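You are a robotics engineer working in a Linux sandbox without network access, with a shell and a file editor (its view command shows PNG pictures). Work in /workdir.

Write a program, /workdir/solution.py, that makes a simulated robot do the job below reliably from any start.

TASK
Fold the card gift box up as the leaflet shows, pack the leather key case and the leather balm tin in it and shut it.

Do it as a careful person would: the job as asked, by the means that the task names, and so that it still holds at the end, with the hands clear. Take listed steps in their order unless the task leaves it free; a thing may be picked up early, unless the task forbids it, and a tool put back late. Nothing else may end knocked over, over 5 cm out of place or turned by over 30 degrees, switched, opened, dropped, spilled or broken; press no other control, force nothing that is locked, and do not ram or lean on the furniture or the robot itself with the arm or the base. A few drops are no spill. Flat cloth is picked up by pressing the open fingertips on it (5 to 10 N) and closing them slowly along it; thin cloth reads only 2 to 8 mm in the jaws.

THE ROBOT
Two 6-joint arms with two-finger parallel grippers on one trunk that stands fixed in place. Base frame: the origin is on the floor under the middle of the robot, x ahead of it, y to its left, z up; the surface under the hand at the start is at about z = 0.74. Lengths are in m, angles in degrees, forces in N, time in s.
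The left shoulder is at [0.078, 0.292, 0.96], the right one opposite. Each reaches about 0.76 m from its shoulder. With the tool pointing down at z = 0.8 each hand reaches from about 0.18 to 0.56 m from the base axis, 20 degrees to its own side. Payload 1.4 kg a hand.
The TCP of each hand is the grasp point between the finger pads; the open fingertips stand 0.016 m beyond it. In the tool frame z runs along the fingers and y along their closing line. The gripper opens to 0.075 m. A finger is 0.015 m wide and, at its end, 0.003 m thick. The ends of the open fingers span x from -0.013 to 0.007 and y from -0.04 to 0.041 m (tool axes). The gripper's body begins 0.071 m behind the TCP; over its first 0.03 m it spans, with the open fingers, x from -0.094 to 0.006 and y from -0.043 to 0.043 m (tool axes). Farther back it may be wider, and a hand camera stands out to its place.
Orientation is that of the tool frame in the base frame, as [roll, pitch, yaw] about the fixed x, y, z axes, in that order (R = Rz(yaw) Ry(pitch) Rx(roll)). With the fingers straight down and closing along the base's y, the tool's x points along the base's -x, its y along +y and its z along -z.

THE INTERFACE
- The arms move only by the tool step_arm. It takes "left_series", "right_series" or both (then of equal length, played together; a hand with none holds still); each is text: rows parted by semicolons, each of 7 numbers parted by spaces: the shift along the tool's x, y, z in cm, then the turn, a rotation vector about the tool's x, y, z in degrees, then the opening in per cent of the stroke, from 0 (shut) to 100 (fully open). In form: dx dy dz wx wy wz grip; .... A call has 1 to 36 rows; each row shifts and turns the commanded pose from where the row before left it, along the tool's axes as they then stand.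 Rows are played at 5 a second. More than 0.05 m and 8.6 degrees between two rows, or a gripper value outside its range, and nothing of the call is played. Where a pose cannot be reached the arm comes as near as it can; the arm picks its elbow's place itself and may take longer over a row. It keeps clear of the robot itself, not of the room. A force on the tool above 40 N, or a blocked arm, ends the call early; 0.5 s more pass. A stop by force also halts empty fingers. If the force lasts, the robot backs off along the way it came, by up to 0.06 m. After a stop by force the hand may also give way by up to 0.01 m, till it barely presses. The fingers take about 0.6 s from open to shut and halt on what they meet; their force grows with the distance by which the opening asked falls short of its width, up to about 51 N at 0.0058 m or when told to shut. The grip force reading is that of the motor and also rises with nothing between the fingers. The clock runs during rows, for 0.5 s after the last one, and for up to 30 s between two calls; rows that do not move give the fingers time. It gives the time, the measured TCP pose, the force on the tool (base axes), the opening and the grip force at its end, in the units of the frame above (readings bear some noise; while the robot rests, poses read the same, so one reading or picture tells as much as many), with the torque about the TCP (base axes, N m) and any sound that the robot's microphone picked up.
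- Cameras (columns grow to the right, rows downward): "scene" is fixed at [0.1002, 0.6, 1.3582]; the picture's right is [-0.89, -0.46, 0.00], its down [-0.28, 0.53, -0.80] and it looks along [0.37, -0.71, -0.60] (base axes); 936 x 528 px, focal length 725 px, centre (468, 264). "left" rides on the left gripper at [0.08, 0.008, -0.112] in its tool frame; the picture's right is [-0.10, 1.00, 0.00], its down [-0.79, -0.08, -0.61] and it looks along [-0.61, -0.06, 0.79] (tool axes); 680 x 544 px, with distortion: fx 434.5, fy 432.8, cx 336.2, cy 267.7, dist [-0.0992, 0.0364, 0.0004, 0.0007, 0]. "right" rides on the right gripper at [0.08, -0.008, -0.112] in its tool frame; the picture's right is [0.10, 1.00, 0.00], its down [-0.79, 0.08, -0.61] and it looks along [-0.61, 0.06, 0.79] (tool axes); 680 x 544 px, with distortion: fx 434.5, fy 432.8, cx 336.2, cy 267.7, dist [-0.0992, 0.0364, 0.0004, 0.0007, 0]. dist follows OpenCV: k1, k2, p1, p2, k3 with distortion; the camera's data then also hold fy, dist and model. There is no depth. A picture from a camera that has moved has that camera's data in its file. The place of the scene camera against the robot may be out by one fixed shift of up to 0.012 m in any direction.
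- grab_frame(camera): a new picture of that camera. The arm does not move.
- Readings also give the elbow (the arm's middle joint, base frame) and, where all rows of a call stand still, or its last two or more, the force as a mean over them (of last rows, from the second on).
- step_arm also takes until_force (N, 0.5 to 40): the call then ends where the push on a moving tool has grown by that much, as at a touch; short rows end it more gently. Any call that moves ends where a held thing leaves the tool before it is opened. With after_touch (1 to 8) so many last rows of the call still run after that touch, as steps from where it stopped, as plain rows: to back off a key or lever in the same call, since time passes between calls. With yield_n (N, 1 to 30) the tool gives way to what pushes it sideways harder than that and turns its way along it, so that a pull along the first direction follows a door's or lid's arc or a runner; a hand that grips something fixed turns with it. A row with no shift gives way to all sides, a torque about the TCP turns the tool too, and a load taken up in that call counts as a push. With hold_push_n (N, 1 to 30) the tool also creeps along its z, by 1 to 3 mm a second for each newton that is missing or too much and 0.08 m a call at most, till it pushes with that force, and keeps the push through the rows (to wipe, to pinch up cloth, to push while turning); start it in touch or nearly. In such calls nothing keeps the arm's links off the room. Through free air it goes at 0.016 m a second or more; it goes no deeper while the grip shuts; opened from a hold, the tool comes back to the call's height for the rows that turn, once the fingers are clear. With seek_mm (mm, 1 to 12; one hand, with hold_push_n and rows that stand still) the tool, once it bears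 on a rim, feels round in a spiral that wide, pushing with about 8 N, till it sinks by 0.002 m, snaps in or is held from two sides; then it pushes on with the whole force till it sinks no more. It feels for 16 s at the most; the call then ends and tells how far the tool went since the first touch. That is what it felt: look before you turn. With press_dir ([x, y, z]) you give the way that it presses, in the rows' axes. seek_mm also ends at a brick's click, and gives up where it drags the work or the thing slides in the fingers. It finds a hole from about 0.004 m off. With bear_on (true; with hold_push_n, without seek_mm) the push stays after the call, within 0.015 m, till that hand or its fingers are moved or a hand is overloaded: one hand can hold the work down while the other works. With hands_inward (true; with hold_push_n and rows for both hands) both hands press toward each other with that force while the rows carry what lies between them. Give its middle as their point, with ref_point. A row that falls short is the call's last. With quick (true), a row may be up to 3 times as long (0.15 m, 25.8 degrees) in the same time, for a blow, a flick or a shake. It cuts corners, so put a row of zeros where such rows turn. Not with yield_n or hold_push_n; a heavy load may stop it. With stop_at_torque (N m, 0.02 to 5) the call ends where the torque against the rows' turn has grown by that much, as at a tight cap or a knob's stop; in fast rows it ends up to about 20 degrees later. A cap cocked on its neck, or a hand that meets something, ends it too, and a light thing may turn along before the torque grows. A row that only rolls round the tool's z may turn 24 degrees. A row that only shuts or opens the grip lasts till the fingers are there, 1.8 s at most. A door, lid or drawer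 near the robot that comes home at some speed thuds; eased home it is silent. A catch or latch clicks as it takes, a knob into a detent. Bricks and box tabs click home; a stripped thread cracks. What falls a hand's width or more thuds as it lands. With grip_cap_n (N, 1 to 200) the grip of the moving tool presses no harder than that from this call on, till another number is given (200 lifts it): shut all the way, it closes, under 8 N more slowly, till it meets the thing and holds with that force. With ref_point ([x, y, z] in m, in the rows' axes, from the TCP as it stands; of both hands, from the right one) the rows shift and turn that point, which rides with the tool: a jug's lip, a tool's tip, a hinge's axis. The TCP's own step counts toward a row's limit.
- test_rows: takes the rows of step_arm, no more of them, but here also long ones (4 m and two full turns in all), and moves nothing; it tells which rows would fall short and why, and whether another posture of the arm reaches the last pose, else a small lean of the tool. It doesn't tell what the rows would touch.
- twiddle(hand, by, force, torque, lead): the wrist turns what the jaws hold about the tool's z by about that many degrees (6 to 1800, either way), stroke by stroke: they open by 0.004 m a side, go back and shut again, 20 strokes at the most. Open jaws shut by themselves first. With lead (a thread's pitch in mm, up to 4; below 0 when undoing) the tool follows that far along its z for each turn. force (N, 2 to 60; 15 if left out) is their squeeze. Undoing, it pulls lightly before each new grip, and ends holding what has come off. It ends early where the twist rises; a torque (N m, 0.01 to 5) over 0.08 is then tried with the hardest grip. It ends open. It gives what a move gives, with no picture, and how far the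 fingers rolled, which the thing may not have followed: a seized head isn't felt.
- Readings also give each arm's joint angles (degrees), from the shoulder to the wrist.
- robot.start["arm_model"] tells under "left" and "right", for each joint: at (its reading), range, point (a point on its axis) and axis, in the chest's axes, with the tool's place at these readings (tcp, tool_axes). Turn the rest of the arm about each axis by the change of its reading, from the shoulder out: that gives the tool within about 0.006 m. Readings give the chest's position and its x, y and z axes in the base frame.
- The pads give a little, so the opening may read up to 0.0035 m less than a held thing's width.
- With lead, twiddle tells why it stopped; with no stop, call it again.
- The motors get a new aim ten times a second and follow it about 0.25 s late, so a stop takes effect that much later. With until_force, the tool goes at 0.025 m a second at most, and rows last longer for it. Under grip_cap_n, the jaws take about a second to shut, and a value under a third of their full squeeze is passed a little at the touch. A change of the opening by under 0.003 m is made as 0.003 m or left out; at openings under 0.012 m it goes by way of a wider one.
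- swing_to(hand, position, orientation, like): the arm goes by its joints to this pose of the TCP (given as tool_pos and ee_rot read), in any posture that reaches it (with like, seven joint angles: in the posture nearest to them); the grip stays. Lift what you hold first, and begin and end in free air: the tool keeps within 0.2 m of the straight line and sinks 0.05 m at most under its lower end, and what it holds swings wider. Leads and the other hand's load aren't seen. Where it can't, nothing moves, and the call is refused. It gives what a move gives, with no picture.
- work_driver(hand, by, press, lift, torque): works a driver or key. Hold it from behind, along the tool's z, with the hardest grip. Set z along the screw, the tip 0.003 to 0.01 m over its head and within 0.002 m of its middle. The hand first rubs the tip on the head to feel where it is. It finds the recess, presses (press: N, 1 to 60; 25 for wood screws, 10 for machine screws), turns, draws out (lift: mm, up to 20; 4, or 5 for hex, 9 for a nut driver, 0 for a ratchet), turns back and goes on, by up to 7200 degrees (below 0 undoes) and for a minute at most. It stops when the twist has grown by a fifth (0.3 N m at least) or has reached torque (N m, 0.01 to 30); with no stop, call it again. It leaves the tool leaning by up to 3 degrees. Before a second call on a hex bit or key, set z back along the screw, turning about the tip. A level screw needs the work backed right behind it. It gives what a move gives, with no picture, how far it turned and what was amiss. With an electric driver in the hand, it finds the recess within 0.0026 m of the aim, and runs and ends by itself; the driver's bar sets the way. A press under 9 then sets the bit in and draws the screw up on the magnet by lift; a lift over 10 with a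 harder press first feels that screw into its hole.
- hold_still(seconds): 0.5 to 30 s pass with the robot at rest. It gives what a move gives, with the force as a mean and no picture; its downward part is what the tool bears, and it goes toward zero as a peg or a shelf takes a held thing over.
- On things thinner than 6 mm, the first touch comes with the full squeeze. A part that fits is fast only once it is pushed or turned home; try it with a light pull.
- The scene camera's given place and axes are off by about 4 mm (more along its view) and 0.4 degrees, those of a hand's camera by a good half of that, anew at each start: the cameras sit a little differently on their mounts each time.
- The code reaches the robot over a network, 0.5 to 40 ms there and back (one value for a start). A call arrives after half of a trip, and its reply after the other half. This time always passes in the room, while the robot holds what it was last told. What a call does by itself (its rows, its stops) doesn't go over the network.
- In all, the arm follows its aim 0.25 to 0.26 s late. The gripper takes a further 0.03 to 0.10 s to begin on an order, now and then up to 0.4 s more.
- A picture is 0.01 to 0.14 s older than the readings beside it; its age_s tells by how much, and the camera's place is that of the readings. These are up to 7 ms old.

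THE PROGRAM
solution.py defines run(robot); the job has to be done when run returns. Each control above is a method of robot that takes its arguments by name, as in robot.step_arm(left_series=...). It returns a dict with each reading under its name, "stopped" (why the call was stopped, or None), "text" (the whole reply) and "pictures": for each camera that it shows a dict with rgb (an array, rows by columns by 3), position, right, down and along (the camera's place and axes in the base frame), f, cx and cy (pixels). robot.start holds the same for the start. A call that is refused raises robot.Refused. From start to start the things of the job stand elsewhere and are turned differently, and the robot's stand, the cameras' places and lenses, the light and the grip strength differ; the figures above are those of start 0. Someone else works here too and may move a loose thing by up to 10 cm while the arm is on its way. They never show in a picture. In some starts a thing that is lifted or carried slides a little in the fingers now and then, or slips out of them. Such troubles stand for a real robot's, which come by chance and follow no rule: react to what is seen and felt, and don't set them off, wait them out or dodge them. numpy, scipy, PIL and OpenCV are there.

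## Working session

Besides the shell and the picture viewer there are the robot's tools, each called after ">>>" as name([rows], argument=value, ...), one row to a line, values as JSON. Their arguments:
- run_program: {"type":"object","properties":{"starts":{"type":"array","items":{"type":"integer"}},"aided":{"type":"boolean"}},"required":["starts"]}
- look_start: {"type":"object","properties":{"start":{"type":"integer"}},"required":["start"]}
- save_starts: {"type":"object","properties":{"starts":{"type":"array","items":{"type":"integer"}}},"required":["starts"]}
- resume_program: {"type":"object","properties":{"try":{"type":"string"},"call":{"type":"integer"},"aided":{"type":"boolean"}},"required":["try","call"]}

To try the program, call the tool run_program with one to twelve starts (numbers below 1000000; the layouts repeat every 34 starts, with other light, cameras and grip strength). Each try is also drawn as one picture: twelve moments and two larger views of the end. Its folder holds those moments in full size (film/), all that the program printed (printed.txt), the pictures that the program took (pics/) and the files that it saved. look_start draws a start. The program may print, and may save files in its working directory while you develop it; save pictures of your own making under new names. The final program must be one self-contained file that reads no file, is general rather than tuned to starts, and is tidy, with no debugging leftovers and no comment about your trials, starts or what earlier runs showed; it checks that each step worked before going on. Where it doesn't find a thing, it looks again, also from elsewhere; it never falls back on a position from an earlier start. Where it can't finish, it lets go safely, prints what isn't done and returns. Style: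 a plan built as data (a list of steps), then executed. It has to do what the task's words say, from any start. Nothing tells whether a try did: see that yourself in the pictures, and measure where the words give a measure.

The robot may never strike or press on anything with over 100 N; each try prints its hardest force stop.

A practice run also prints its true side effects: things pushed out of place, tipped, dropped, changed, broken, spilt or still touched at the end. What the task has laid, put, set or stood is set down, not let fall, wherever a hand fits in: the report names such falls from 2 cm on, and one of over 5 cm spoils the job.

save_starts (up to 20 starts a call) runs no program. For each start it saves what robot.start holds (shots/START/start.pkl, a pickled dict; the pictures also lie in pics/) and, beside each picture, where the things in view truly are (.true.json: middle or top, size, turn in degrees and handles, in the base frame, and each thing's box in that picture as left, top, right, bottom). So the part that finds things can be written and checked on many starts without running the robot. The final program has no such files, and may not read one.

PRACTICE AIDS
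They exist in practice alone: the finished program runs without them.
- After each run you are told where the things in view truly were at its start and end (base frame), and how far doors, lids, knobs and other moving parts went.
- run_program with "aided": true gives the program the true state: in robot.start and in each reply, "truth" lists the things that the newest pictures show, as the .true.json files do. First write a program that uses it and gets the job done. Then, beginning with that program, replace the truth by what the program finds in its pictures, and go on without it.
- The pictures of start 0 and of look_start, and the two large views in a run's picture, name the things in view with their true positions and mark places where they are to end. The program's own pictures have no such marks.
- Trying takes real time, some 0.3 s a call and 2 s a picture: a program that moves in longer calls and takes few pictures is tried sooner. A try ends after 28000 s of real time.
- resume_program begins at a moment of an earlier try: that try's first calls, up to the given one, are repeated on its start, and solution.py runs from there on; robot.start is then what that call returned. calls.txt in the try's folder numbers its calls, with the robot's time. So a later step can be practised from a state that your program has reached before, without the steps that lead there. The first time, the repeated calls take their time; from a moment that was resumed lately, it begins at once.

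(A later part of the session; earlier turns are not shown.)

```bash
            way.add(on_lid(self.box, how, at), push=push)
        self.rig.play(way.wait(2))
        for _ in range(3):
            if self.on_arc(arm)[1] < 150:
                self.rig.play(Way(arm).to(self.lowering(arm, min(153 - self.on_arc(arm)[1], 8)), rows=2).wait(1))
        radius, swung = self.on_arc(arm)
        require(140 < swung < 162, 'the lid does not swing over')
        arm.stay()
        self.rig.play(Way(arm).add(push=0.6 * outward - 4 * Z),
                      Way(tucker).wait(2).to(push=0 * Z, rows=3).to(at_front(self.box, tuck, -68, 59, 48))
                      .to(at_front(self.box, tuck, -106, 60, 30)).to(at_front(self.box, tuck, -104, 60, 0)))
        self.follow_lid(arm, radius)
        way = Way(tucker)
        for y, lean, force in ((-82, 0, 0.5), (-72, 7, 1.5), (-62, 18, 2.5), (-50, 33, 3.5)):
            way.to(at_front(self.box, tuck, y, 59, lean), push=-force * outward, rows=2)
        self.rig.play(way.wait(1), Way(arm).wait(2).to(push=2 * outward - 6.5 * Z, rows=6))
        for force in (8, 10, 12, 14):
            swung = self.follow_lid(arm, radius)
            lack = np.clip(-50 - carry(inv(self.box.place), tucker.pose[:3, 3])[1], -10, 12)
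            if swung > 163:
                break
            if lack > 3:
                self.rig.play(Way(tucker).by(-lack * outward, rows=2).wait(1))
            arm.stay()
            self.rig.play(Way(arm).add(push=2 * outward - (force - 2) * Z)
                          .to(self.lowering(arm, 167 - swung), push=2 * outward - force * Z, rows=4).wait(1))
        swung = self.follow_lid(arm, radius)
        require(swung > 161, 'the flap does not go in')
        arm.stay()
        self.rig.play(Way(tucker).to(at_front(self.box, tuck, -75, 64, 33), push=0 * Z, rows=3)
                      .to(at_front(self.box, tuck, -130, 110, 30)),
                      Way(arm).add(push=-7 * Z).wait(3).to(self.lowering(arm, 182 - swung), push=-11 * Z, rows=5).wait(2))
        self.rig.rest(5)
        self.follow_lid(arm, radius)
        self.rig.play(Way(arm).to(push=0 * Z, rows=5).by(30 * Z, step=8))
        self.box = self.box.bent({'back': 89, 'lid': 92, 'flap': 88})
        self.inspect(tucker, ['back', 'lid'], yaw_of(self.box.place))
        require(self.box.angles['back'] + self.box.angles['lid'] > 172, 'the lid has sprung open')

    # ------------------------------------------------------------ carrying out a plan

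    def withdraw(self):
        """Lets go of whatever the hands hold or press, and takes them out of the way."""
        for arm in (self.left, self.right):
            try:
                arm.stay()
                arm.trim = np.zeros(6)
                way = Way(arm).wait(2).wait(3, min(arm.gap + 25, STROKE) if arm.gap > 1 else 0)
                if self.box and arm.pose[2, 3] < TABLE + self.box.top:
                    backs = np.linspace(60 + 130 * norm(arm.pose[:2, 2]), 0, 6)
                    way.to(next((T for T in (arm.pose @ shift(z=-back) for back in backs) if self.room(arm, T) > 0), arm.pose))
                self.rig.play(way, grip_cap_n=SQUEEZE)
                self.park(arm)
            except (Failure, self.rig.robot.Refused) as trouble:
                print('While letting go: %s' % trouble)

    def carry_out(self, step):
        """Tries a step till it has worked, each time from what then shows. Tells whether it did."""
        for self.attempt in range(ATTEMPTS):
            try:
                if self.attempt and step.act is not Job.survey:
                    self.relocate(step.creases, self.left)
                step.act(self, **step.details)
                return True
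            except (Failure, self.rig.robot.Refused) as trouble:
                print('Trying to %s: %s' % (step.what, trouble))
                self.withdraw()
        return False


# ---------------------------------------------------------------- the plan

# creases names those that the step may leave at any angle if it goes wrong.
Step = namedtuple('Step', 'what act details creases', defaults=[{}, ()])
ATTEMPTS = 4
FRONT_EARS, BACK_EARS = ('front ear+', 'front ear-'), ('back ear+', 'back ear-')
ON_LID = Lie(-10, -50, 165, 'back')

PLAN = [
    Step('find the blank, the leaflet and the things', Job.survey),
    Step('put the balm tin aside', Job.put_aside, dict(name='balm tin', x=0)),
    Step('put the key case aside', Job.put_aside, dict(name='key case', x=105)),
    Step('fold one side up', Job.fold_first_side, dict(peak=146), SIDES),
    Step('fold the other side up', Job.fold_second_side, dict(lie=Lie(0, -20, 150), peak=146), SIDES),
    Step('turn the front ears in', Job.turn_ears, dict(
        side='left', ears=FRONT_EARS, lie=Lie(0, 50, 175), spots=((0, 180), (0, 225), (0, 140)), peak=153), FRONT_EARS),
    Step('turn the back ears in', Job.turn_ears, dict(
        side='right', ears=BACK_EARS, lie=Lie(0, -50, 190), spots=((0, -150), (0, -165)), peak=156), BACK_EARS),
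    Step('raise the front wall', Job.raise_front, dict(lie=Lie(5, -30, 180)), ('front',)),
    Step('roll the front wall in and lock it', Job.lock_front, dict(lie=Lie(5, -30, 180)), ('front', 'top', 'inner')),
    Step('raise the back wall', Job.raise_back, dict(lie=Lie(0, 10, 180), then=ON_LID), ('back',)),
    Step('fold the near wing', Job.fold_on_lid, dict(side='right', name='wing+', lie=ON_LID, peak=160), ('wing+',)),
    Step('fold the far wing', Job.fold_on_lid, dict(side='right', name='wing-', lie=ON_LID, peak=160), ('wing-',)),
    Step('fold the flap', Job.fold_on_lid, dict(side='left', name='flap', lie=ON_LID, peak=104), ('flap',)),
    Step('stand the box on its base', Job.stand, dict(lie=Lie(0, 20, 180)), ('back',)),
    Step('pack the key case', Job.pack, dict(name='key case', spot=(-36, 3))),
    Step('pack the balm tin', Job.pack, dict(name='balm tin', spot=(30, 3))),
    Step('shut the box', Job.shut, {}, ('back', 'lid')),
]


def run(robot):
    job = Job(robot)
    for number, step in enumerate(PLAN):
        if not job.carry_out(step):
            print('Not done: %s.' % '; '.join(later.what for later in PLAN[number:]))
            return
    job.withdraw()
    print('The box is folded, packed and shut.')
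E
rm src/g_fold.py
python3 - <<'E'
f='/workdir/src/b_arm.py';s=open(f).read()
s=s.replace('''    def swing(self, T, gap=None):''','''    def swing(self, T, gap=None, step=38.0):''').replace("length / 38, angle / 7.5","length / step, angle / 7.5")
open(f,'w').write(s)
E
cat > src/z_dev.py <<'E'


# ================================================================ development only
import pickle, sys, os, time, traceback
np.set_printoptions(precision=1, suppress=True, linewidth=200)
LOG=open('log.txt','w')
def log(*a): print(*a,file=LOG,flush=True)
_print=print
def print(*a,**k):
    _print(*a,**k)
    if not k: _print('PRINT',*a,file=LOG,flush=True)
TRUE={'front':'front wall','top':'wall top','inner':'inner wall','back':'back wall','lid':'lid','flap':'lid flap'}
for _k,_w in(('+','right'),('-','left')): TRUE.update({'side'+_k:_w+' side','front ear'+_k:_w+' front ear','back ear'+_k:_w+' back ear','wing'+_k:_w+' lid wing'})
SHORT={n:(''.join(w[0] for w in n.split())+n[-1] if ' ' in n else n[0]+n[-1] if n[-1] in '+-' else n[:2]) for n in TRUE}
class Spy:
    def __init__(s,robot):
        s.robot=robot;s.calls=0;s.truth={};s.fresh={};s.start=robot.start;s.Refused=robot.Refused;s.t=0;s.take(robot.start);s.gauge=np.eye(4);s.shown={}
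    def take(s,r):
        if 'truth' in r:
            s.fresh={t['name'].replace('card gift box ',''):t for t in r['truth']};s.truth.update(s.fresh)
        s.t=r.get('t',s.t)
    def __getattr__(s,n):
        def f(**k):
            r=getattr(s.robot,n)(**k);s.calls+=1;s.take(r)
            if n=='step_arm' and r['stopped']: log('   STOP',s.calls,r['stopped'][:150])
            if n!='grab_frame':
                for line in r['text'].split('\n'):
                    if any(w in line.lower() for w in('click','thud','sound','short','crack','heard','reach')): log('   TEXT',s.calls,line[:200])
            return r
        return f
def true_box(spy):
    T=spy.truth;b=T['card gift box'];A={n:T[t]['now'] for n,t in TRUE.items() if t in T}
    if b['tilt']>25 and A.get('back',0)>20 and 'lid' in T and T['lid']['pivot'][2]<.748:
        N=[n for n in('back','lid','flap','wing+','wing-') if TRUE[n] in spy.fresh] or['back','lid']
        P=np.array([T[TRUE[n]]['pivot'][:2] for n in N])*1000;Q=np.array([{'lid':(0,117.6),'wing+':(82,179.3),'wing-':(-82,179.3)}.get(n,PANELS[n].hinge) for n in N],float)
        ax=T[TRUE[N[0]]]['axis'];y0=bearing(*ax[:2])+{'wing+':90,'wing-':-90}.get(N[0],0);p,q=P-P.mean(0),Q-Q.mean(0)
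        yaw=bearing((p*q).sum()+3000*cos(y0),(q[:,0]*p[:,1]-q[:,1]*p[:,0]).sum()+3000*sin(y0))
        return Box(spy.gauge@box_at(*(P.mean(0)-turn(Z,yaw)[:2,:2]@Q.mean(0)),yaw),A,'back')
    P=[np.array(b['centre'][:2])*1000];Q=[(0,0)]
    for n in('side+','side-','front','back'):
        t=spy.fresh.get(TRUE[n])
        if t and 'card gift box' in spy.fresh: P.append(np.array(t['pivot'][:2])*1000);Q.append(PANELS[n].hinge)
    P,Q=np.array(P),np.array(Q,float);p,q=P-P.mean(0),Q-Q.mean(0)
    yaw=bearing((p*q).sum()+3000*cos(b['yaw']),(q[:,0]*p[:,1]-q[:,1]*p[:,0]).sum()+3000*sin(b['yaw']))
    c=P.mean(0)-turn(Z,yaw)[:2,:2]@Q.mean(0)
    return Box(spy.gauge@box_at(*c,yaw),A)
def true_thing(spy,n):
    t=spy.truth.get('leather '+n);return t and spy.gauge@pose(np.array(t['centre'])*1000)@turn(Z,t['yaw'])
def aided(spy): return 'card gift box' in spy.truth
def where(box): return '%.0f %.0f %.0f%s'%(*box.place[:2,3],yaw_of(box.place)%360,'B'*(box.resting=='back'))
def angs(box,names): return ' '.join('%s=%.0f'%(SHORT[n],box.angles[n]) for n in names)
def v3(v): return '[%s]'%' '.join('%.0f'%x for x in np.round(v)+0)
def caller():
    f=sys._getframe(2);return '%s:%d'%(f.f_code.co_name,f.f_lineno-f.f_code.co_firstlineno)
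def note(tag,*arms):
    spy=JOB.rig.robot
    if not aided(spy) and JOB.box is None: return
    t=true_box(spy) if aided(spy) else JOB.box;B=inv(t.place);b=spy.truth.get('card gift box',{})
    ch=[n for n,a in t.angles.items() if abs(a-spy.shown.get(n,0))>1.5];spy.shown.update({n:t.angles[n] for n in ch})
    log(' ',spy.calls,tag,*['%s%s a%s F%s g%.1f/%.0f'%(a.side[0].upper(),v3(carry(B,a.pose[:3,3])),v3(B[:3,:3]@(a.aim.pose-a.pose)[:3,3]),v3(B[:3,:3]@a.force),a.gap,a.squeeze) for a in arms],'|',where(t),angs(t,ch),'tilt%s'%b['tilt'] if b.get('tilt') else '')
_play=Rig.play
def _logged(self,*ways,**o):
    c=caller()
    try: return _play(self,*ways,**o)
    finally:
        if c.split(':')[0] not in('park','hover','settle','overview','survey'): note(c,*[w.arm for w in ways])
Rig.play=_logged
_find_thing=find_thing
def find_thing(view,name,table,height=0.0):
    s,P=_find_thing(view,name,table,height);spy=JOB.rig.robot;T=true_thing(spy,name)
    if caller().startswith('find'): log(' ',spy.calls,'find',name,'%.2f'%s,v3(P[:2,3]),'%.0f'%yaw_of(P),*([] if T is None else['err',v3((P-T)[:2,3]),'%.0f'%(wrap(2*(yaw_of(P)-yaw_of(T)))/2*(name[0]=='k')),'z%.0f'%T[2,3]]))
    return s,P
_track=track_box
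def track_box(view,sil,box,spread,creases):
    fit=_track(view,sil,box,spread,creases);spy=JOB.rig.robot;b=fit.box;extra=[]
    if aided(spy):
        t=true_box(spy);m=(0,190*(t.resting=='back'),0);extra=['| err',v3(carry(inv(t.place)@b.place,m)[:2]-m[:2]),'%.1f'%wrap(yaw_of(b.place)-yaw_of(t.place)),angs(t,creases),'m%.2f'%sil.misfit(t),'B'*(t.resting=='back')]
    log(' ',spy.calls,'look',view.stance.arm.side[0].upper(),'m%.2f s%.0f sh%.2f'%(sil.misfit(b),sil.score(b),fit.share),where(b),angs(b,creases),*extra)
    return fit
class Dev(Job):
    def view(self,arm):
        v=Job.view(self,arm);spy=self.rig.robot
        os.makedirs('views',exist_ok=True);t=true_box(spy) if aided(spy) else None
        pickle.dump(dict(view={k:x for k,x in v.__dict__.items() if k not in('light','stance','pale','redness')},true=t and(t.place,t.angles,t.resting),prior=(self.box.place,dict(self.box.angles),self.box.resting) if self.box else None,table=self.table and tuple(self.table),things=dict(self.things)),open('views/%03d.pkl'%spy.calls,'wb'))
        return v
    def calibrate(self,sights,overview):
        miss=Job.calibrate(self,sights,overview);spy=self.rig.robot;extra=[]
        if aided(spy):
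            spy.gauge=np.eye(4);spy.gauge=self.box.place@inv(true_box(spy).place);extra=['gauge',v3((self.box.place-inv(spy.gauge)@self.box.place)[:2,3]),'%.1f'%yaw_of(spy.gauge)]
        log(' ',spy.calls,'calibrated',len(sights),'miss %.2f'%miss,where(self.box),'table',v3([*self.table[:2],*self.table.leaflet[:2,3],yaw_of(self.table.leaflet)]),'line %.0f'%self.line,*extra,'lens',self.left.lens,self.right.lens)
        return miss
    def choose(self,arm,options,poses_for,beside=(),enough=12.0):
        o,r=self.roomiest(arm,options,poses_for,beside,enough);c=caller()
        if not c.startswith('hover') or r<12: log('   chose',c,arm.side[0].upper(),re.sub(r'np.\w+\(|(\.\d+\)?)','',str(o)),'room %.0f'%r)
        if r<0: raise Failure('the %s hand cannot reach there'%arm.side)
        return o
    def carry_out(self,step):
        save(step.what);return Job.carry_out(self,step)
def plain(o):
    if isinstance(o,Box): return('BOX',o.place,o.angles,o.resting)
    if isinstance(o,Table): return('TABLE',*o)
    return o
def save(tag):
    spy=JOB.rig.robot
    d=dict(arms={s:dict(a.__dict__,aim=tuple(a.aim)) for s,a in JOB.rig.arms.items()},job={k:plain(v) for k,v in JOB.__dict__.items() if k not in('rig','left','right')},calls=spy.calls,truth=spy.truth,gauge=spy.gauge,what=tag)
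    pickle.dump(d,open('state_%d.pkl'%spy.calls,'wb'));log('STEP',tag,'call',spy.calls,'t=%.0f'%spy.t,time.strftime('%H:%M:%S'))
def begin(robot,run_dir=None,call=None):
    global JOB
    spy=Spy(robot);JOB=Dev(spy);JOB.first=0
    if run_dir:
        d=pickle.load(open('/workdir/runs/%s/state_%d.pkl'%(run_dir,call),'rb'))
        for s,a in d['arms'].items(): JOB.rig.arms[s].__dict__.update(a,aim=Aim(*a['aim']))
        for k,v in d['job'].items():
            if k in('left','right'): continue
            if isinstance(v,tuple) and len(v) and isinstance(v[0],str): v=Box(*v[1:]) if v[0]=='BOX' else Table(*v[1:]) if v[0]=='TABLE' else v
            setattr(JOB,k,v)
        spy.calls=d['calls'];spy.truth=d['truth']|spy.truth;spy.gauge=d.get('gauge',np.eye(4))
        JOB.first=next((i for i,s in enumerate(PLAN) if s.what==d.get('what')),0)
    return JOB
def go(j,last=99):
    for step in PLAN[j.first:last]:
        if not j.carry_out(step): log('GAVE UP',step.what);return
    save('end' if last>=len(PLAN) else PLAN[last].what)
    if last>=len(PLAN): j.withdraw();log('DONE',*([angs(true_box(j.rig.robot),TRUE)] if aided(j.rig.robot) else[]))
def run(robot):
    try: experiment(robot)
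    except Exception: log(traceback.format_exc())
E
cat > dev/all.py <<'E'
def experiment(robot): go(begin(robot))
E
cat > dev/fake.py <<'E'
"""Dry run of solution.py with a kinematic stand-in for the robot: finds crashes and unreachable plans."""
import sys,os,pickle,numpy as np,time
N=int(sys.argv[1]);os.makedirs('/tmp/fake/%d'%N,exist_ok=True);os.chdir('/tmp/fake/%d'%N)
G={};exec(compile(open('/workdir/solution.py').read(),'solution.py','exec'),G);globals().update({k:v for k,v in G.items() if k[0]!='_'})
from scipy.spatial.transform import Rotation as Rot
D=pickle.load(open('/workdir/tmp/lay.pkl','rb'))[N]
class Fake:
    class Refused(Exception): pass
    def __init__(s,n):
        s.start=pickle.load(open(f'/workdir/shots/{n}/start.pkl','rb'));s.T={k:read_pose(s.start,k)@shift(z=-15) for k in('left','right')};s.g=dict(left=75,right=75);s.t=0;s.text=''
    def reply(s):
        r=dict(text=s.text,stopped=None,t=s.t);s.text=''
        for k,T in s.T.items(): r.update({k+'_tool_pos':T[:3,3]/1000,k+'_ee_rot':Rot.from_matrix(T[:3,:3]).as_euler('xyz',degrees=True),k+'_ft_force':[0,0,0],k+'_finger_gap':s.g[k]/1000,k+'_grip_force':0})
        return r
    def step_arm(s,**k):
        J=G['JOB'];f=sys._getframe();names=[]
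        while f: names.append(f.f_code.co_name);f=f.f_back
        for side in s.T:
            if side+'_series' in k:
                rows=k[side+'_series'].split(';');assert len(rows)<=36
                s.g[side]=max(float(rows[-1].split()[6])*.75,50 if 'take' in names else 8.6 if 'roll_over' in names else 60 if 'prise' in names else 2.5);a=J.rig.arms[side];s.T[side]=link_poses(side,a.goal)[-1]@shift(z=-15)
        if 'lock_front' in names and 'roll_over' not in names and len(rows)>18 and J.box.angles['inner']>60: s.text='click, click'
        s.t+=len(rows)*.2+.5;return s.reply()
    def hold_still(s,seconds): s.t+=seconds;return s.reply()
Dev.look=lambda self,*a: True
def survey(self):
    self.view=lambda arm:None;self.overview();del self.view
    n,l,lx,ly,lyaw=D['table'];self.table=Table(n,max(l,430),on_table(lx,ly,lyaw));self.box=Box(box_at(*D['box']));self.things={k:on_table(*v) for k,v in D['things'].items()}
    if len(sys.argv)>3:
        for arm in(self.right,self.left):
            self.park(self.other(arm))
            for i,T in enumerate(self.survey_poses(arm)): self.rig.play((Way(arm).swing(T) if i else self.travel(arm,T,75)).wait(2))
PLAN[0]=PLAN[0]._replace(act=survey)
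def find(self,name,height=0): self.hover(self.left,self.things[name][:3,3]);return self.things[name]
Dev.find=find;G['ATTEMPTS']=1;G['_print']=lambda *a,**k: k and __builtins__.print(*a,**k)
def checked(self,*ways,**o):
    J=G['JOB'];n=max(len(w.aims) for w in ways);worst=(99,);near=(99,);jump=0
    for i in range(n):
        P={a.side:a.aim for a in self.arms.values()};P.update({w.arm.side:w.aims[min(i,len(w.aims)-1)] for w in ways if w.aims})
        for w in ways:
            worst=min(worst,(round(J.room(w.arm,P[w.arm.side].pose,P[w.arm.side].gap)),w.arm.side,i,n))
        if norm((P['left'].pose-P['right'].pose)[:3,3])<350: near=min(near,(round(between_arms(P['left'].pose,P['right'].pose)),i,n))
    if worst[0]<1 or near[0]<0:
        f=sys._getframe(1);log('   !!',self.robot.calls,'%s:%d<%s'%(f.f_code.co_name,f.f_lineno-f.f_code.co_firstlineno,f.f_back.f_code.co_name),worst if worst[0]<1 else '',near if near[0]<0 else '')
    return G['_play'](self,*ways,**o)
Rig.play=checked
G['run'](Fake(N))
L=open('log.txt').read().split('\n');step=''
if len(sys.argv)>2 and sys.argv[2]=='v': __builtins__.print('\n'.join(L))
else:
    out=[]
    for l in L:
        if l.startswith('STEP'): step=l[5:].split(' call')[0];t=l.split('t=')[1].split()[0]
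        elif l and not l.startswith('   TEXT') and l!='DONE' and not('chose' in l and int(l.split()[-1])>=6): out.append('   [%s] %s'%(step,l.strip()))
    __builtins__.print('\n'.join(['%d t=%s'%(N,t)]+out))
E
dev/mk.sh dev/all.py; time python3 dev/fake.py 9 v
```

```text
STEP find the blank, the leaflet and the things call 0 t=0 00:59:54
STEP put the balm tin aside call 3 t=9 00:59:54
   chose put_aside:21 L ((0, 0, 0), 0) room 38
STEP put the key case aside call 11 t=33 00:59:54
   chose put_aside:21 L ((180, 15, 0), 0) room 73
STEP fold one side up call 18 t=48 00:59:55
   chose grip:2 R (180, 20, 0) room 24
   chose grip:2 R (180, 20, 0) room 24
STEP fold the other side up call 37 t=91 00:59:55
   chose grip:2 R (0, 10, 0) room 27
   chose grip:2 R (0, 10, 0) room 27
STEP turn the front ears in call 60 t=150 00:59:55
   chose turn_ears:8 L (180, -10, 0) room 16
   chose turn_ears:8 L (0, 0, 0) room 47
   chose pin:2 R ((0, 180), -92, 36) room 25
STEP turn the back ears in call 83 t=227 00:59:56
   chose turn_ears:8 R (180, 0, 0) room 19
   chose turn_ears:8 R (0, 0, 0) room 42
   chose pin:2 L ((0, -150), 87, 36) room 12
STEP raise the front wall call 106 t=303 00:59:58
   chose raise_front:8 L (180, 0, 50) room -15
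PRINT Trying to raise the front wall: the left hand cannot reach there
GAVE UP raise the front wall

real	0m4.390s
user	0m4.450s
sys	0m0.060s
```

```bash
cd /workdir; ls runs/029_start9 runs/028_start9; sed 's/ s+=.*//' runs/029_start9/log.txt | cut -c1-200 | head -30; grep -n -A18 "^def rolling" runs/029_start9/*.py | head -40
```

```text
runs/028_start9:
calls.txt
film
film.png
log.txt
pics
printed.txt
probe.pkl
solution.py

runs/029_start9:
calls.txt
film
film.png
log.txt
pics
printed.txt
solution.py
state_156.pkl
state_168.pkl
state_170.pkl
views
   chose r [180 -12   0] room 14 apart 31
  143 carried r tip[-88.6  -0.8  23.8] aim[-93.5  -2.1  29.9] F[-7.5 -2.7 -1. ] g2.0 | 400.6 -32.6 180.3
   chose l [180   0  50] room 18
  146 lifted l tip[ -46.8 -186.9    8.6] aim[ -46.2 -187.     8.5] F[-2.2 -0.4 -1. ] g0.0 r tip[-85.3  -0.2  78.5] aim[-85.3   1.   79.9] F[-1.  -0.1 -1. ] g2.0 | 408.8 -29.0 180.0
  148 under l tip[ -44.7 -163.    -1.7] aim[ -46.2 -162.     0.5] F[-1.8 -0.3 -0.4] g0.0 r tip[-85.4  -0.2  78.6] aim[-85.3   1.   79.9] F[-0.9  0.4 -2. ] g2.0 | 408.8 -29.0 180.0
  149 down l tip[ -50.2 -166.    -2. ] aim[ -51.7 -164.7    0.5] F[-0.7 -1.2 -0.4] g0.0 r tip[-86.6   0.8  19.5] aim[-91.7  -1.9  29.9] F[ 1.6  1.6 12.7] g2.0 | 402.4 -31.4 179.7 fr=7 to=4 in=4
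  150 raise l tip[ -50.5 -160.5   34.7] aim[ -51.5 -162.    34.1] F[-2.7 -1.4 -2.6] g16.4 r tip[-86.5   0.6  19.5] aim[-91.5  -2.1  29.9] F[ 1.2  0.6 13. ] g2.0 | 402.6 -31.6 179.7 fr=23 to=10 in=8
  151 raise l tip[ -51.4 -142.7   58.9] aim[ -51.6 -143.3   59.1] F[-1.  -2.4 -2. ] g43.7 r tip[-86.5   0.6  19.5] aim[-91.5  -2.1  29.9] F[ 1.4  1.9 11.9] g2.0 | 402.6 -31.6 179.7 fr=49 to=8 in=7
  152 raise l tip[ -50.7 -106.7   76.3] aim[ -52.  -107.5   76.7] F[ 7.2 -4.  -1.4] g43.7 r tip[-86.7   0.6  19.5] aim[-91.7  -2.1  29.9] F[ 1.6  1.5 13.2] g2.0 | 402.4 -31.6 179.7 fr=74 to=7 in=6
  154 released l tip[ -50.4 -165.    34.6] aim[ -51.7 -163.9   36. ] F[1.  0.3 2. ] g43.7 r tip[-86.7   0.6  19.4] aim[-91.7  -2.1  29.9] F[ 0.9  0.7 13. ] g2.0 | 402.4 -31.6 179.7 fr=39 to=1 in=1
  156 look r 0.51 401.2 -32.2 180.0  | true 402.4 -31.6 179.7 fr=39
SAVED front raised 156 t=366
  158 holding r tip[ 8.9 47.1 -3.1] aim[-0.  44.   4.8] F[ 1.4  0.4 26. ] g0.0 | 402.4 -31.6 179.7 fr=39 to=1 in=1
   chose l [180  10   0] room 67 apart 30
  160 pushed l tip[  1.8 -83.3  81.2] aim[  0.  -84.9  79.9] F[ 2.9 -1.9  2.2] g45.2 r tip[ 9.  47.3 -3.4] aim[-0.  44.   4.8] F[-0.2  1.5 26. ] g0.0 | 402.4 -31.6 179.7 fr=90 to=5 in=4
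  161 roll30 l tip[  2.3 -67.2  74.6] aim[ -0.  -69.   75.5] F[ 1.5 -4.5  2.1] g45.2 | 402.4 -31.6 179.7 fr=91 to=18 in=13
  162 roll60 l tip[  2. -53.  61.] aim[ -0.2 -55.9  62. ] F[ 1.  -2.1  4.9] g45.2 | 402.4 -31.8 179.9 fr=91 to=44 in=13
  163 roll90 l tip[  2.2 -52.8  45.9] aim[ -0.2 -50.2  49.3] F[ 1.4 -2.3  5.8] g40.2 | 402.4 -31.8 179.9 fr=91 to=74 in=12
  164 roll120 l tip[  2.3 -53.3  35.2] aim[ -0.2 -50.7  36.4] F[ 1.8 -1.9  4.7] g37.1 | 402.4 -31.8 179.9 fr=91 to=95 in=18
   STOP 165 stopped in row 6 (left hand): the held thing left the tool; the commanded pose is now the measured one
   TEXT 165 stopped in row 6 (left hand): the held thing left the tool; the commanded pose is now the measured one
  165 roll150 l tip[  1.2 -56.9  32.2] aim[  1.9 -56.3  32.1] F[-0.2 -0.6  0.7] g25.7 | 402.2 -31.8 180.0 fr=90 to=98 in=40
   STOP 166 stopped in row 4 (left hand): the held thing left the tool; the commanded pose is now the measured one
   TEXT 166 stopped in row 4 (left hand): the held thing left the tool; the commanded pose is now the measured one
  166 roll165 l tip[  1.2 -60.6  29.1] aim[  1.3 -60.6  28.9] F[0.6 0.3 1.2] g18.7 | 402.4 -31.8 179.9 fr=90 to=98 in=58
  167 roll180 l tip[  1.7 -62.4  27.6] aim[  0.2 -64.   19.9] F[-1.1  2.2  7.1] g16.4 | 402.6 -32.4 179.7 fr=89 to=96 in=64
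  168 squeezed l tip[  1.7 -62.5  27.6] aim[  0.2 -64.   19.9] F[-0.9  1.4  7.4] g16.4 r tip[ 1.5 41.   5.6] aim[ 1.  41.4  5.8] F[0.1 0.3 0.1] g0.0 | 402.6 -32.4 179.7 fr=89 to=96 in=64
SAVED squeezed 168 t=394
  169 free l tip[  0.6 -57.1  98.5] aim[ -0.  -57.3  99.9] F[ 0.8 -1.6 -1.5] g40.6 r tip[ 3.1 99.9 66.3] aim[  0.9 102.   65. ] F[ 0.5 -1.7 -3.9] g0.0 | 402.4 -25.6 179.7 fr=52 to=56 in=34
  170 look l 0.20 398.0 -38.7 180.1 fr=39 to=1 in=1 | true 402.4 -25.6 179.7 fr=52 to=56 in=34
1064:def rolling(box, how, front, over, off=0.0):
1065-    """Pose, gap and push of the hand whose upper finger raises the front wall and rolls its upper part over.
1066-
1067-    The lower finger then backs the front wall from outside.
1068-    """
1069-    frame = box.crease('front')
1070-    panel = box.bent({'front': front, 'top': over / 2, 'inner': over / 2}).panels()['inner']
1071-    off = off + 18 * sin(max(50 - front - over, 0))
1072-    _, out, up = carry(inv(frame) @ panel, (0, -np.interp(over, (20, 90), (160, 156)), -CARD / 2 - off))
1073-    lean = np.interp(front + over, (20, 90, 150, 180, 210, 240), (50, 40, 38, 26, 14, 5))
1074-    out, up = out + np.interp(over, (60, 120), (3, 0)), max(up - CARD / 2, -1)
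1075-    gap = np.interp(up, (20, 70), (0, 45))
1076-    if over > 60:
1077-        gap = np.clip((np.interp(over, (60, 90), (8, 2)) - out) / cos(lean), 0, 45)
1078-    T = at_crease(frame, how, -lean, out + gap / 2 * cos(lean), up - gap / 2 * sin(lean))
1079-    push = panel[:3, 2] * np.interp(over, (15, 40), (2, 6))
1080-    return T, gap, push * (1, 1, 0) * np.interp(over, (70, 100), (1, 0)) + Z * min(push[2], np.interp(over, (90, 120), (9, -4)))
1081-
1082-
```

```bash
cd /workdir; ls; ls src dev; wc -l src/*; cat dev/mk.sh
```

```text
__pycache__
dev
pics
runs
shots
solution.py
src
start0
tmp
dev:
all.py
box0.py
col.py
e1.py
e2.py
e3.py
e4.py
e5.py
e6.py
e7.py
fake.py
k.py
kin.py
last.sh
lib0.py
load.py
mk.sh
rt0.py
util.py
vis0.py
vis1.py
x1.py
x10.py
x11.py
x12.py
x13.py
x14.py
x2.py
x20.py
x3.py
x4.py
x5.py
x6.py
x7.py
x8.py
x9.py

src:
a_geo.py
b_arm.py
c_box.py
d_see.py
e_find.py
f_job.py
g_meet.py
h_job.py
z_dev.py
   109 src/a_geo.py
   271 src/b_arm.py
    82 src/c_box.py
   252 src/d_see.py
   196 src/e_find.py
   276 src/f_job.py
   132 src/g_meet.py
   638 src/h_job.py
   127 src/z_dev.py
  2083 total
#!/bin/bash
cd /workdir; cat src/[a-y]_*.py src/z_dev.py "$@" > solution.py; python3 -m py_compile solution.py
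```

```bash
cd /workdir; cat src/a_*.py src/b_*.py
```

```text
"""Folds the card gift box, packs the key case and the balm tin in it and shuts it.

Lengths are in mm, angles in degrees, forces in N. Poses are 4 x 4 matrices; the pose
of a hand is that of the point between its fingertips, with the tool's axes.
"""
import re
from collections import namedtuple

import cv2
import numpy as np
from numpy.linalg import inv, norm
from scipy.spatial import cKDTree

TABLE = 740.0
X, Y, Z = np.eye(3)


class Failure(Exception):
    """A step that could not be done."""


# ---------------------------------------------------------------- geometry

def sin(degrees):
    return np.sin(np.radians(degrees))


def cos(degrees):
    return np.cos(np.radians(degrees))


def bearing(x, y):
    return np.degrees(np.arctan2(y, x))


def wrap(degrees):
    return (degrees + 180) % 360 - 180


def ramp(values, low, high):
    return np.clip((values - low) / (high - low), 0, 1)


def unit(v):
    v = np.asarray(v, float)
    return v / (norm(v, axis=-1, keepdims=True) + 1e-12)


def pose(point, axes=None):
    T = np.eye(4)
    T[:3, 3] = point
    if axes is not None:
        T[:3, :3] = axes
    return T


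def shift(x=0.0, y=0.0, z=0.0):
    return pose((x, y, z))


def twist(v):
    """The pose for a shift and a rotation vector."""
    return pose(v[:3], cv2.Rodrigues(np.radians(np.asarray(v[3:6], float)))[0])


def untwist(T):
    R = T[:3, :3]
    axis = np.array([R[2, 1] - R[1, 2], R[0, 2] - R[2, 0], R[1, 0] - R[0, 1]])
    if np.trace(R) < -0.9:
        return np.r_[T[:3, 3], np.degrees(cv2.Rodrigues(R)[0].ravel())]
    return np.r_[T[:3, 3], unit(axis) * bearing(np.trace(R) - 1, norm(axis))]


def turn(axis, degrees, about=(0, 0, 0)):
    R = cv2.Rodrigues(np.radians(degrees) * np.asarray(axis, float))[0]
    return pose(about - R @ about, R)


def carry(T, points):
    return np.asarray(points, float) @ T[:3, :3].T + T[:3, 3]


def blend(A, B, share):
    step = untwist(inv(A) @ B)
    return A @ twist(step * share)


def apart(A, B):
    step = untwist(inv(A) @ B)
    return norm(step[:3]), norm(step[3:])


def on_table(x, y, yaw=0.0, height=0.0):
    return shift(x, y, TABLE + height) @ turn(Z, yaw)


def yaw_of(T):
    return bearing(T[0, 0], T[1, 0])


def hand_pose(tip, heading, dip=0.0, roll=0.0):
    """Fingers down at tip, the camera toward heading; dip lowers the camera, roll leans the hand to its own +y."""
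    return pose(tip) @ turn(Z, heading) @ turn(X, 180 + roll) @ turn(Y, -dip)


def block(xs, ys, zs):
    return np.array([(x, y, z) for x in xs for y in ys for z in zs], float)


# ---------------------------------------------------------------- the arms

SIGN = {'left': 1.0, 'right': -1.0}
UPPER_ARM, FOREARM, FOREARM_BEND, WRIST = 264.0, 252.2, 13.76, 73.9
TIP_BEYOND_TCP = 15.0
WRIST_IN_HAND = np.array([-43.9, 0.0, -166.4 - TIP_BEYOND_TCP])
LIMITS = np.array([[-148, 173], [-88, 118], [2, 175], [-88, 88], [2, 178], [-118, 118]], float)
STROKE = 75.0
SQUEEZE = 200           # the grip cap that sets no limit
LINK_MASSES = [(1, (0, 0, 132), 1.2), (2, (-50, 0, 120), 1.0), (3, (0, 0, 60), 0.45),
               (4, (0, 0, 20), 0.4), (5, (0, 0, 80), 0.6)]
STIFFNESS = np.array([80, 80, 80, 15, 10, 10.0])            # of the joints' servos, N m / rad
LAG = np.array([0.25, 0.5, 0.35, 0.24, 0.26, 0.24])         # by which friction holds a joint back
SAG = np.array([0, 0.048, 0.025, 0.71, 0, 0])               # unread bend under gravity, degrees / N m
SLACK = np.array([-0.14, -0.02, -0.01, -0.025, -0.04, -0.04])
FLAW_SPREAD = np.array([1, 1, 1, 4, 1, 4, .5, .5, .5, .25, .25, .25, 15, 15, 4])

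Aim = namedtuple('Aim', 'pose gap push')


def shoulder(side):
    return np.array([60.0, 300.0 * SIGN[side], 960.0])


def link_poses(side, q):
    s = SIGN[side]
    steps = [pose(shoulder(side)) @ turn(Z, -s * q[0]),
             shift(20) @ turn(Y, q[1]),
             shift(z=UPPER_ARM) @ turn(Y, q[2]),
             shift(-FOREARM * sin(FOREARM_BEND), 0, FOREARM * cos(FOREARM_BEND)) @ turn(Y, q[3]),
             shift(z=WRIST) @ turn(X, -s * (q[4] - 90)),
             turn(Z, -s * q[5]),
             pose(-WRIST_IN_HAND)]
    links = steps[:1]
    for step in steps[1:]:
        links.append(links[-1] @ step)
    return links


def solve_joints(side, T):
    """The joint angles for a pose of the hand, and the reach that is left over."""
    s = SIGN[side]
    w = carry(T, WRIST_IN_HAND) - shoulder(side)
    azimuth = bearing(w[0], w[1])
    R = (turn(Z, -azimuth) @ T)[:3, :3]
    pitch = bearing(R[2, 2], R[0, 2]) % 360
    lean = np.degrees(np.arcsin(np.clip(-R[1, 2], -1, 1)))
    out, up = np.hypot(w[0], w[1]) - 20 - WRIST * sin(pitch), w[2] - WRIST * cos(pitch)
    span = np.hypot(out, up)
    bend = np.degrees(np.arccos(np.clip((span**2 - UPPER_ARM**2 - FOREARM**2) / (2 * UPPER_ARM * FOREARM), -1, 1)))
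    lift = bearing(up, out) - bearing(UPPER_ARM + FOREARM * cos(bend), FOREARM * sin(bend))
    elbow = bend + FOREARM_BEND
    q = np.array([-s * azimuth, lift, elbow, pitch - lift - elbow, 90 - s * lean, -s * bearing(R[1, 1], R[1, 0])])
    return q, UPPER_ARM + FOREARM - 4 - span


def sag(side, q):
    links = link_poses(side, q)
    torque = [sum(0.00981 * mass * (carry(links[k], middle) - links[j][:3, 3]) @ links[0][:3, 0]
                  for k, middle, mass in LINK_MASSES if k >= j) for j in range(6)]
    return SAG * torque


def lens_mount(side):
    s = SIGN[side]
    right, along = np.array([-0.0971 * s, 0.9953, 0.0011]), np.array([-0.6099, -0.0594 * s, 0.7902])
    u, _, v = np.linalg.svd(np.array([right, np.cross(along, right), along]).T)
    return pose([79.0, 7.9 * s, -112.2 - TIP_BEYOND_TCP], u @ v)


def read_pose(reply, side):
    roll, pitch, yaw = reply[side + '_ee_rot']
    return (pose(np.array(reply[side + '_tool_pos']) * 1000) @ turn(Z, yaw) @ turn(Y, pitch) @ turn(X, roll)
            @ shift(z=TIP_BEYOND_TCP))


class Arm:
    """One arm: what it reads, what it was told, and how it differs from its readings.

    flaws holds the offsets of the six joints, the fingertips, the camera's turn and the shoulder.
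    """

    def __init__(self, side, reply):
        self.side = side
        self.flaws, self.lens = np.zeros(15), np.zeros(3)
        self.q = solve_joints(side, read_pose(reply, side))[0]
        self.slack, self.trim = np.zeros(6), np.zeros(6)
        self.asked_gap = STROKE
        self.note(reply)
        self.told = self.read
        self.stay()

    def note(self, reply):
        self.read = read_pose(reply, self.side)
        q = solve_joints(self.side, self.read)[0]
        self.slack = np.clip(self.slack + (q - self.q) / 0.3, -1, 1)
        self.q = q
        self.force = np.array(reply.get(self.side + '_mean force', reply[self.side + '_ft_force']))
        self.gap = reply[self.side + '_finger_gap'] * 1000
        self.squeeze = reply[self.side + '_grip_force']

    def stay(self):
        """Takes the place where the arm has stopped for its aim."""
        self.goal, self.lead = self.q, np.zeros(6)
        self.aim = Aim(self.pose_at(self.q), self.asked_gap, np.zeros(6))

    def pose_at(self, q, bend=None, flaws=None):
        flaws = self.flaws if flaws is None else flaws
        bend = sag(self.side, q) if bend is None else bend
        return pose(flaws[12:]) @ link_poses(self.side, q + flaws[:6] + bend)[-1] @ pose(flaws[6:9] + 1.6 * X)

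    @property
    def bend(self):
        return sag(self.side, self.q) + SLACK * self.slack

    @property
    def pose(self):
        return self.pose_at(self.q, self.bend)

    @property
    def lack(self):
        return apart(self.pose, self.aim.pose)[0]

    def mount(self, flaws=None):
        flaws = self.flaws if flaws is None else flaws
        return pose(self.lens) @ lens_mount(self.side) @ twist(np.r_[0, 0, 0, flaws[9:12]])

    def joints_for(self, T):
        """The readings at which the hand truly has this pose, and the margin to the arm's limits."""
        q, reach = solve_joints(self.side, pose(-self.flaws[12:]) @ T @ pose(-self.flaws[6:9] - 1.6 * X))
        q = q - self.flaws[:6] - sag(self.side, q)
        return q, min(reach, (q - LIMITS[:, 0]).min(), (LIMITS[:, 1] - q).min())

    def tell(self, aim):
        """The pose to command, so that the soft joints reach the aim and exert its push."""
        q = self.joints_for(aim.pose)[0]
        self.lead = np.clip(self.lead + (q - self.goal) / 0.1, -1, 1)
        self.trim = self.trim * np.exp(-np.abs(q - self.goal).max() / 25)
        self.goal, self.aim, self.asked_gap = q, aim, aim.gap
        links, s = link_poses(self.side, q), SIGN[self.side]
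        axes = [-s * links[0][:3, 2], links[1][:3, 1], links[2][:3, 1], links[3][:3, 1],
                -s * links[4][:3, 0], -s * links[5][:3, 2]]
        torque = np.array([axis @ (np.cross(links[6][:3, 3] - link[:3, 3], aim.push[:3]) + aim.push[3:])
                           for axis, link in zip(axes, links)]) / 1000
        told = q + LAG * self.lead + self.trim + np.degrees(torque / STIFFNESS)
        self.told = link_poses(self.side, np.clip(told, LIMITS[:, 0] + 0.5, LIMITS[:, 1] - 0.5))[-1]
        return self.told


class Way:
    """The aims that one hand is to go through, one to a row, built leg by leg."""

    def __init__(self, arm):
        self.arm, self.aims, self.last = arm, [], arm.aim

    def add(self, T=None, gap=None, push=None):
        """push is a force in the base frame, with or without a torque (N mm) about the fingertips."""
        push = self.last.push if push is None else np.r_[push, 0, 0, 0][:6]
        self.last = Aim(self.last.pose if T is None else T, self.last.gap if gap is None else gap, push)
        self.aims.append(self.last)
        return self

    def to(self, T=None, gap=None, push=None, step=30.0, swivel=7.0, rows=1):
        """Goes straight to a pose, while the push changes evenly."""
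        start, T = self.last, self.last.pose if T is None else T
        push = start.push if push is None else np.r_[push, 0, 0, 0][:6]
        length, angle = apart(start.pose, T)
        rows = int(np.ceil(max(length / step, angle / swivel, rows)))
        for share in np.arange(1, rows + 1) / rows:
            self.add(blend(start.pose, T, share), gap, start.push + (push - start.push) * share)
        return self

    def by(self, offset, **how):
        return self.to(pose(offset) @ self.last.pose, **how)

    def swing(self, T, gap=None, step=38.0):
        """Goes to a pose by the joints."""
        start, end = self.arm.joints_for(self.last.pose)[0], self.arm.joints_for(T)[0]
        length, angle = apart(self.last.pose, T)
        rows = int(np.ceil(max(np.abs(end - start).max() / 7, length / step, angle / 7.5, 1)))
        for share in np.arange(1, rows) / rows:
            self.add(self.arm.pose_at(start + (end - start) * share), gap, (0, 0, 0))
        return self.add(T, gap, (0, 0, 0))

    def wait(self, rows, gap=None):
        return self.to(gap=gap, rows=rows)


class Rig:
    """The robot with its two arms."""

    def __init__(self, robot):
        self.robot = robot
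        self.arms = {side: Arm(side, robot.start) for side in SIGN}
        self.left, self.right = self.arms['left'], self.arms['right']
        self.heard = ''

    def note(self, reply):
        self.heard += reply['text']
        for arm in self.arms.values():
            arm.note(reply)

    def play(self, *ways, carrying=False, **options):
        """Plays the ways together. Unless they are carrying, it goes on where the fingers lose touch with the card."""
        ways = {way.arm.side: way for way in ways}
        at = {side: arm.told for side, arm in self.arms.items()}
        stops = []
        for i in range(max(len(way.aims) for way in ways.values())):
            for way in ways.values():
                if i < len(way.aims):
                    way.arm.tell(way.aims[i])
            stops.append({side: (arm.told, arm.asked_gap) for side, arm in self.arms.items()})
        moving = list(ways)
        for _ in range(8):
            stopped, done = self.send(at, stops, moving, options)
            if carrying or 'held thing' not in (stopped or ''):
                break
            at, moving = {side: arm.read for side, arm in self.arms.items()}, list(SIGN)
            stops = [stops[done]] * 2 + stops[done:]
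        if stopped:
            for arm in self.arms.values():
                arm.told = arm.read
                arm.stay()
            raise Failure('the robot stopped early (%s)' % stopped)

    def send(self, at, stops, sides, options):
        """Sends the rows from one commanded pose through the stops. Returns why and at which stop it ended early."""
        rows, owners = {side: [] for side in sides}, []
        for i, stop in enumerate(stops):
            legs = {side: [T @ shift(z=-TIP_BEYOND_TCP) for T in (at[side], stop[side][0])] for side in sides}
            parts = int(np.ceil(max(max(length / 47, angle / 8.3, 1e-9)
                                    for length, angle in (apart(*leg) for leg in legs.values()))))
            for side, leg in legs.items():
                poses = [blend(*leg, k / parts) for k in range(parts + 1)]
                for A, B in zip(poses, poses[1:]):
                    row = np.r_[untwist(inv(A) @ B) * [.1, .1, .1, 1, 1, 1], np.clip(stop[side][1] / STROKE * 100, 0, 100)]
                    rows[side].append(' '.join('%.4f' % v for v in row))
            owners += [i] * parts
            at = {side: stop[side][0] for side in sides}
        cuts = np.linspace(0, len(owners), int(np.ceil(len(owners) / 36)) + 1).astype(int)
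        for first, last in zip(cuts, cuts[1:]):
            reply = self.robot.step_arm(**{side + '_series': '; '.join(rows[side][first:last]) for side in sides}, **options)
            self.note(reply)
            stopped = reply['stopped'] or ('out of reach' if 'out of reach' in reply['text'] else None)
            if stopped:
                row = re.search(r'row (\d+)', stopped)
                return stopped, owners[min(first + int(row[1]), last) - 1 if row else last - 1]
        return None, len(stops)

    def settle(self, *arms, within=1.0):
        """In free air: takes up what the hands still lack of their aims."""
        for _ in range(3):
            off = [arm for arm in arms if arm.lack > within]
            if not off:
                break
            for arm in off:
                if arm.lack > 18:
                    raise Failure('something is in the way of the %s hand' % arm.side)
                lack = arm.goal - arm.q
                back = (lack * arm.lead < 0) & (np.abs(lack) > 0.08)
                arm.lead = np.where(back, np.sign(lack), arm.lead)
                arm.trim = arm.trim + np.clip(lack, -1.5, 1.5) * np.where(back, 0.5, 0.9)
            self.play(*[Way(arm).wait(2) for arm in off])

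    def rest(self, seconds):
        self.note(self.robot.hold_still(seconds=seconds))

    def picture(self, camera):
        return self.robot.grab_frame(camera=camera)['pictures'][camera]
```

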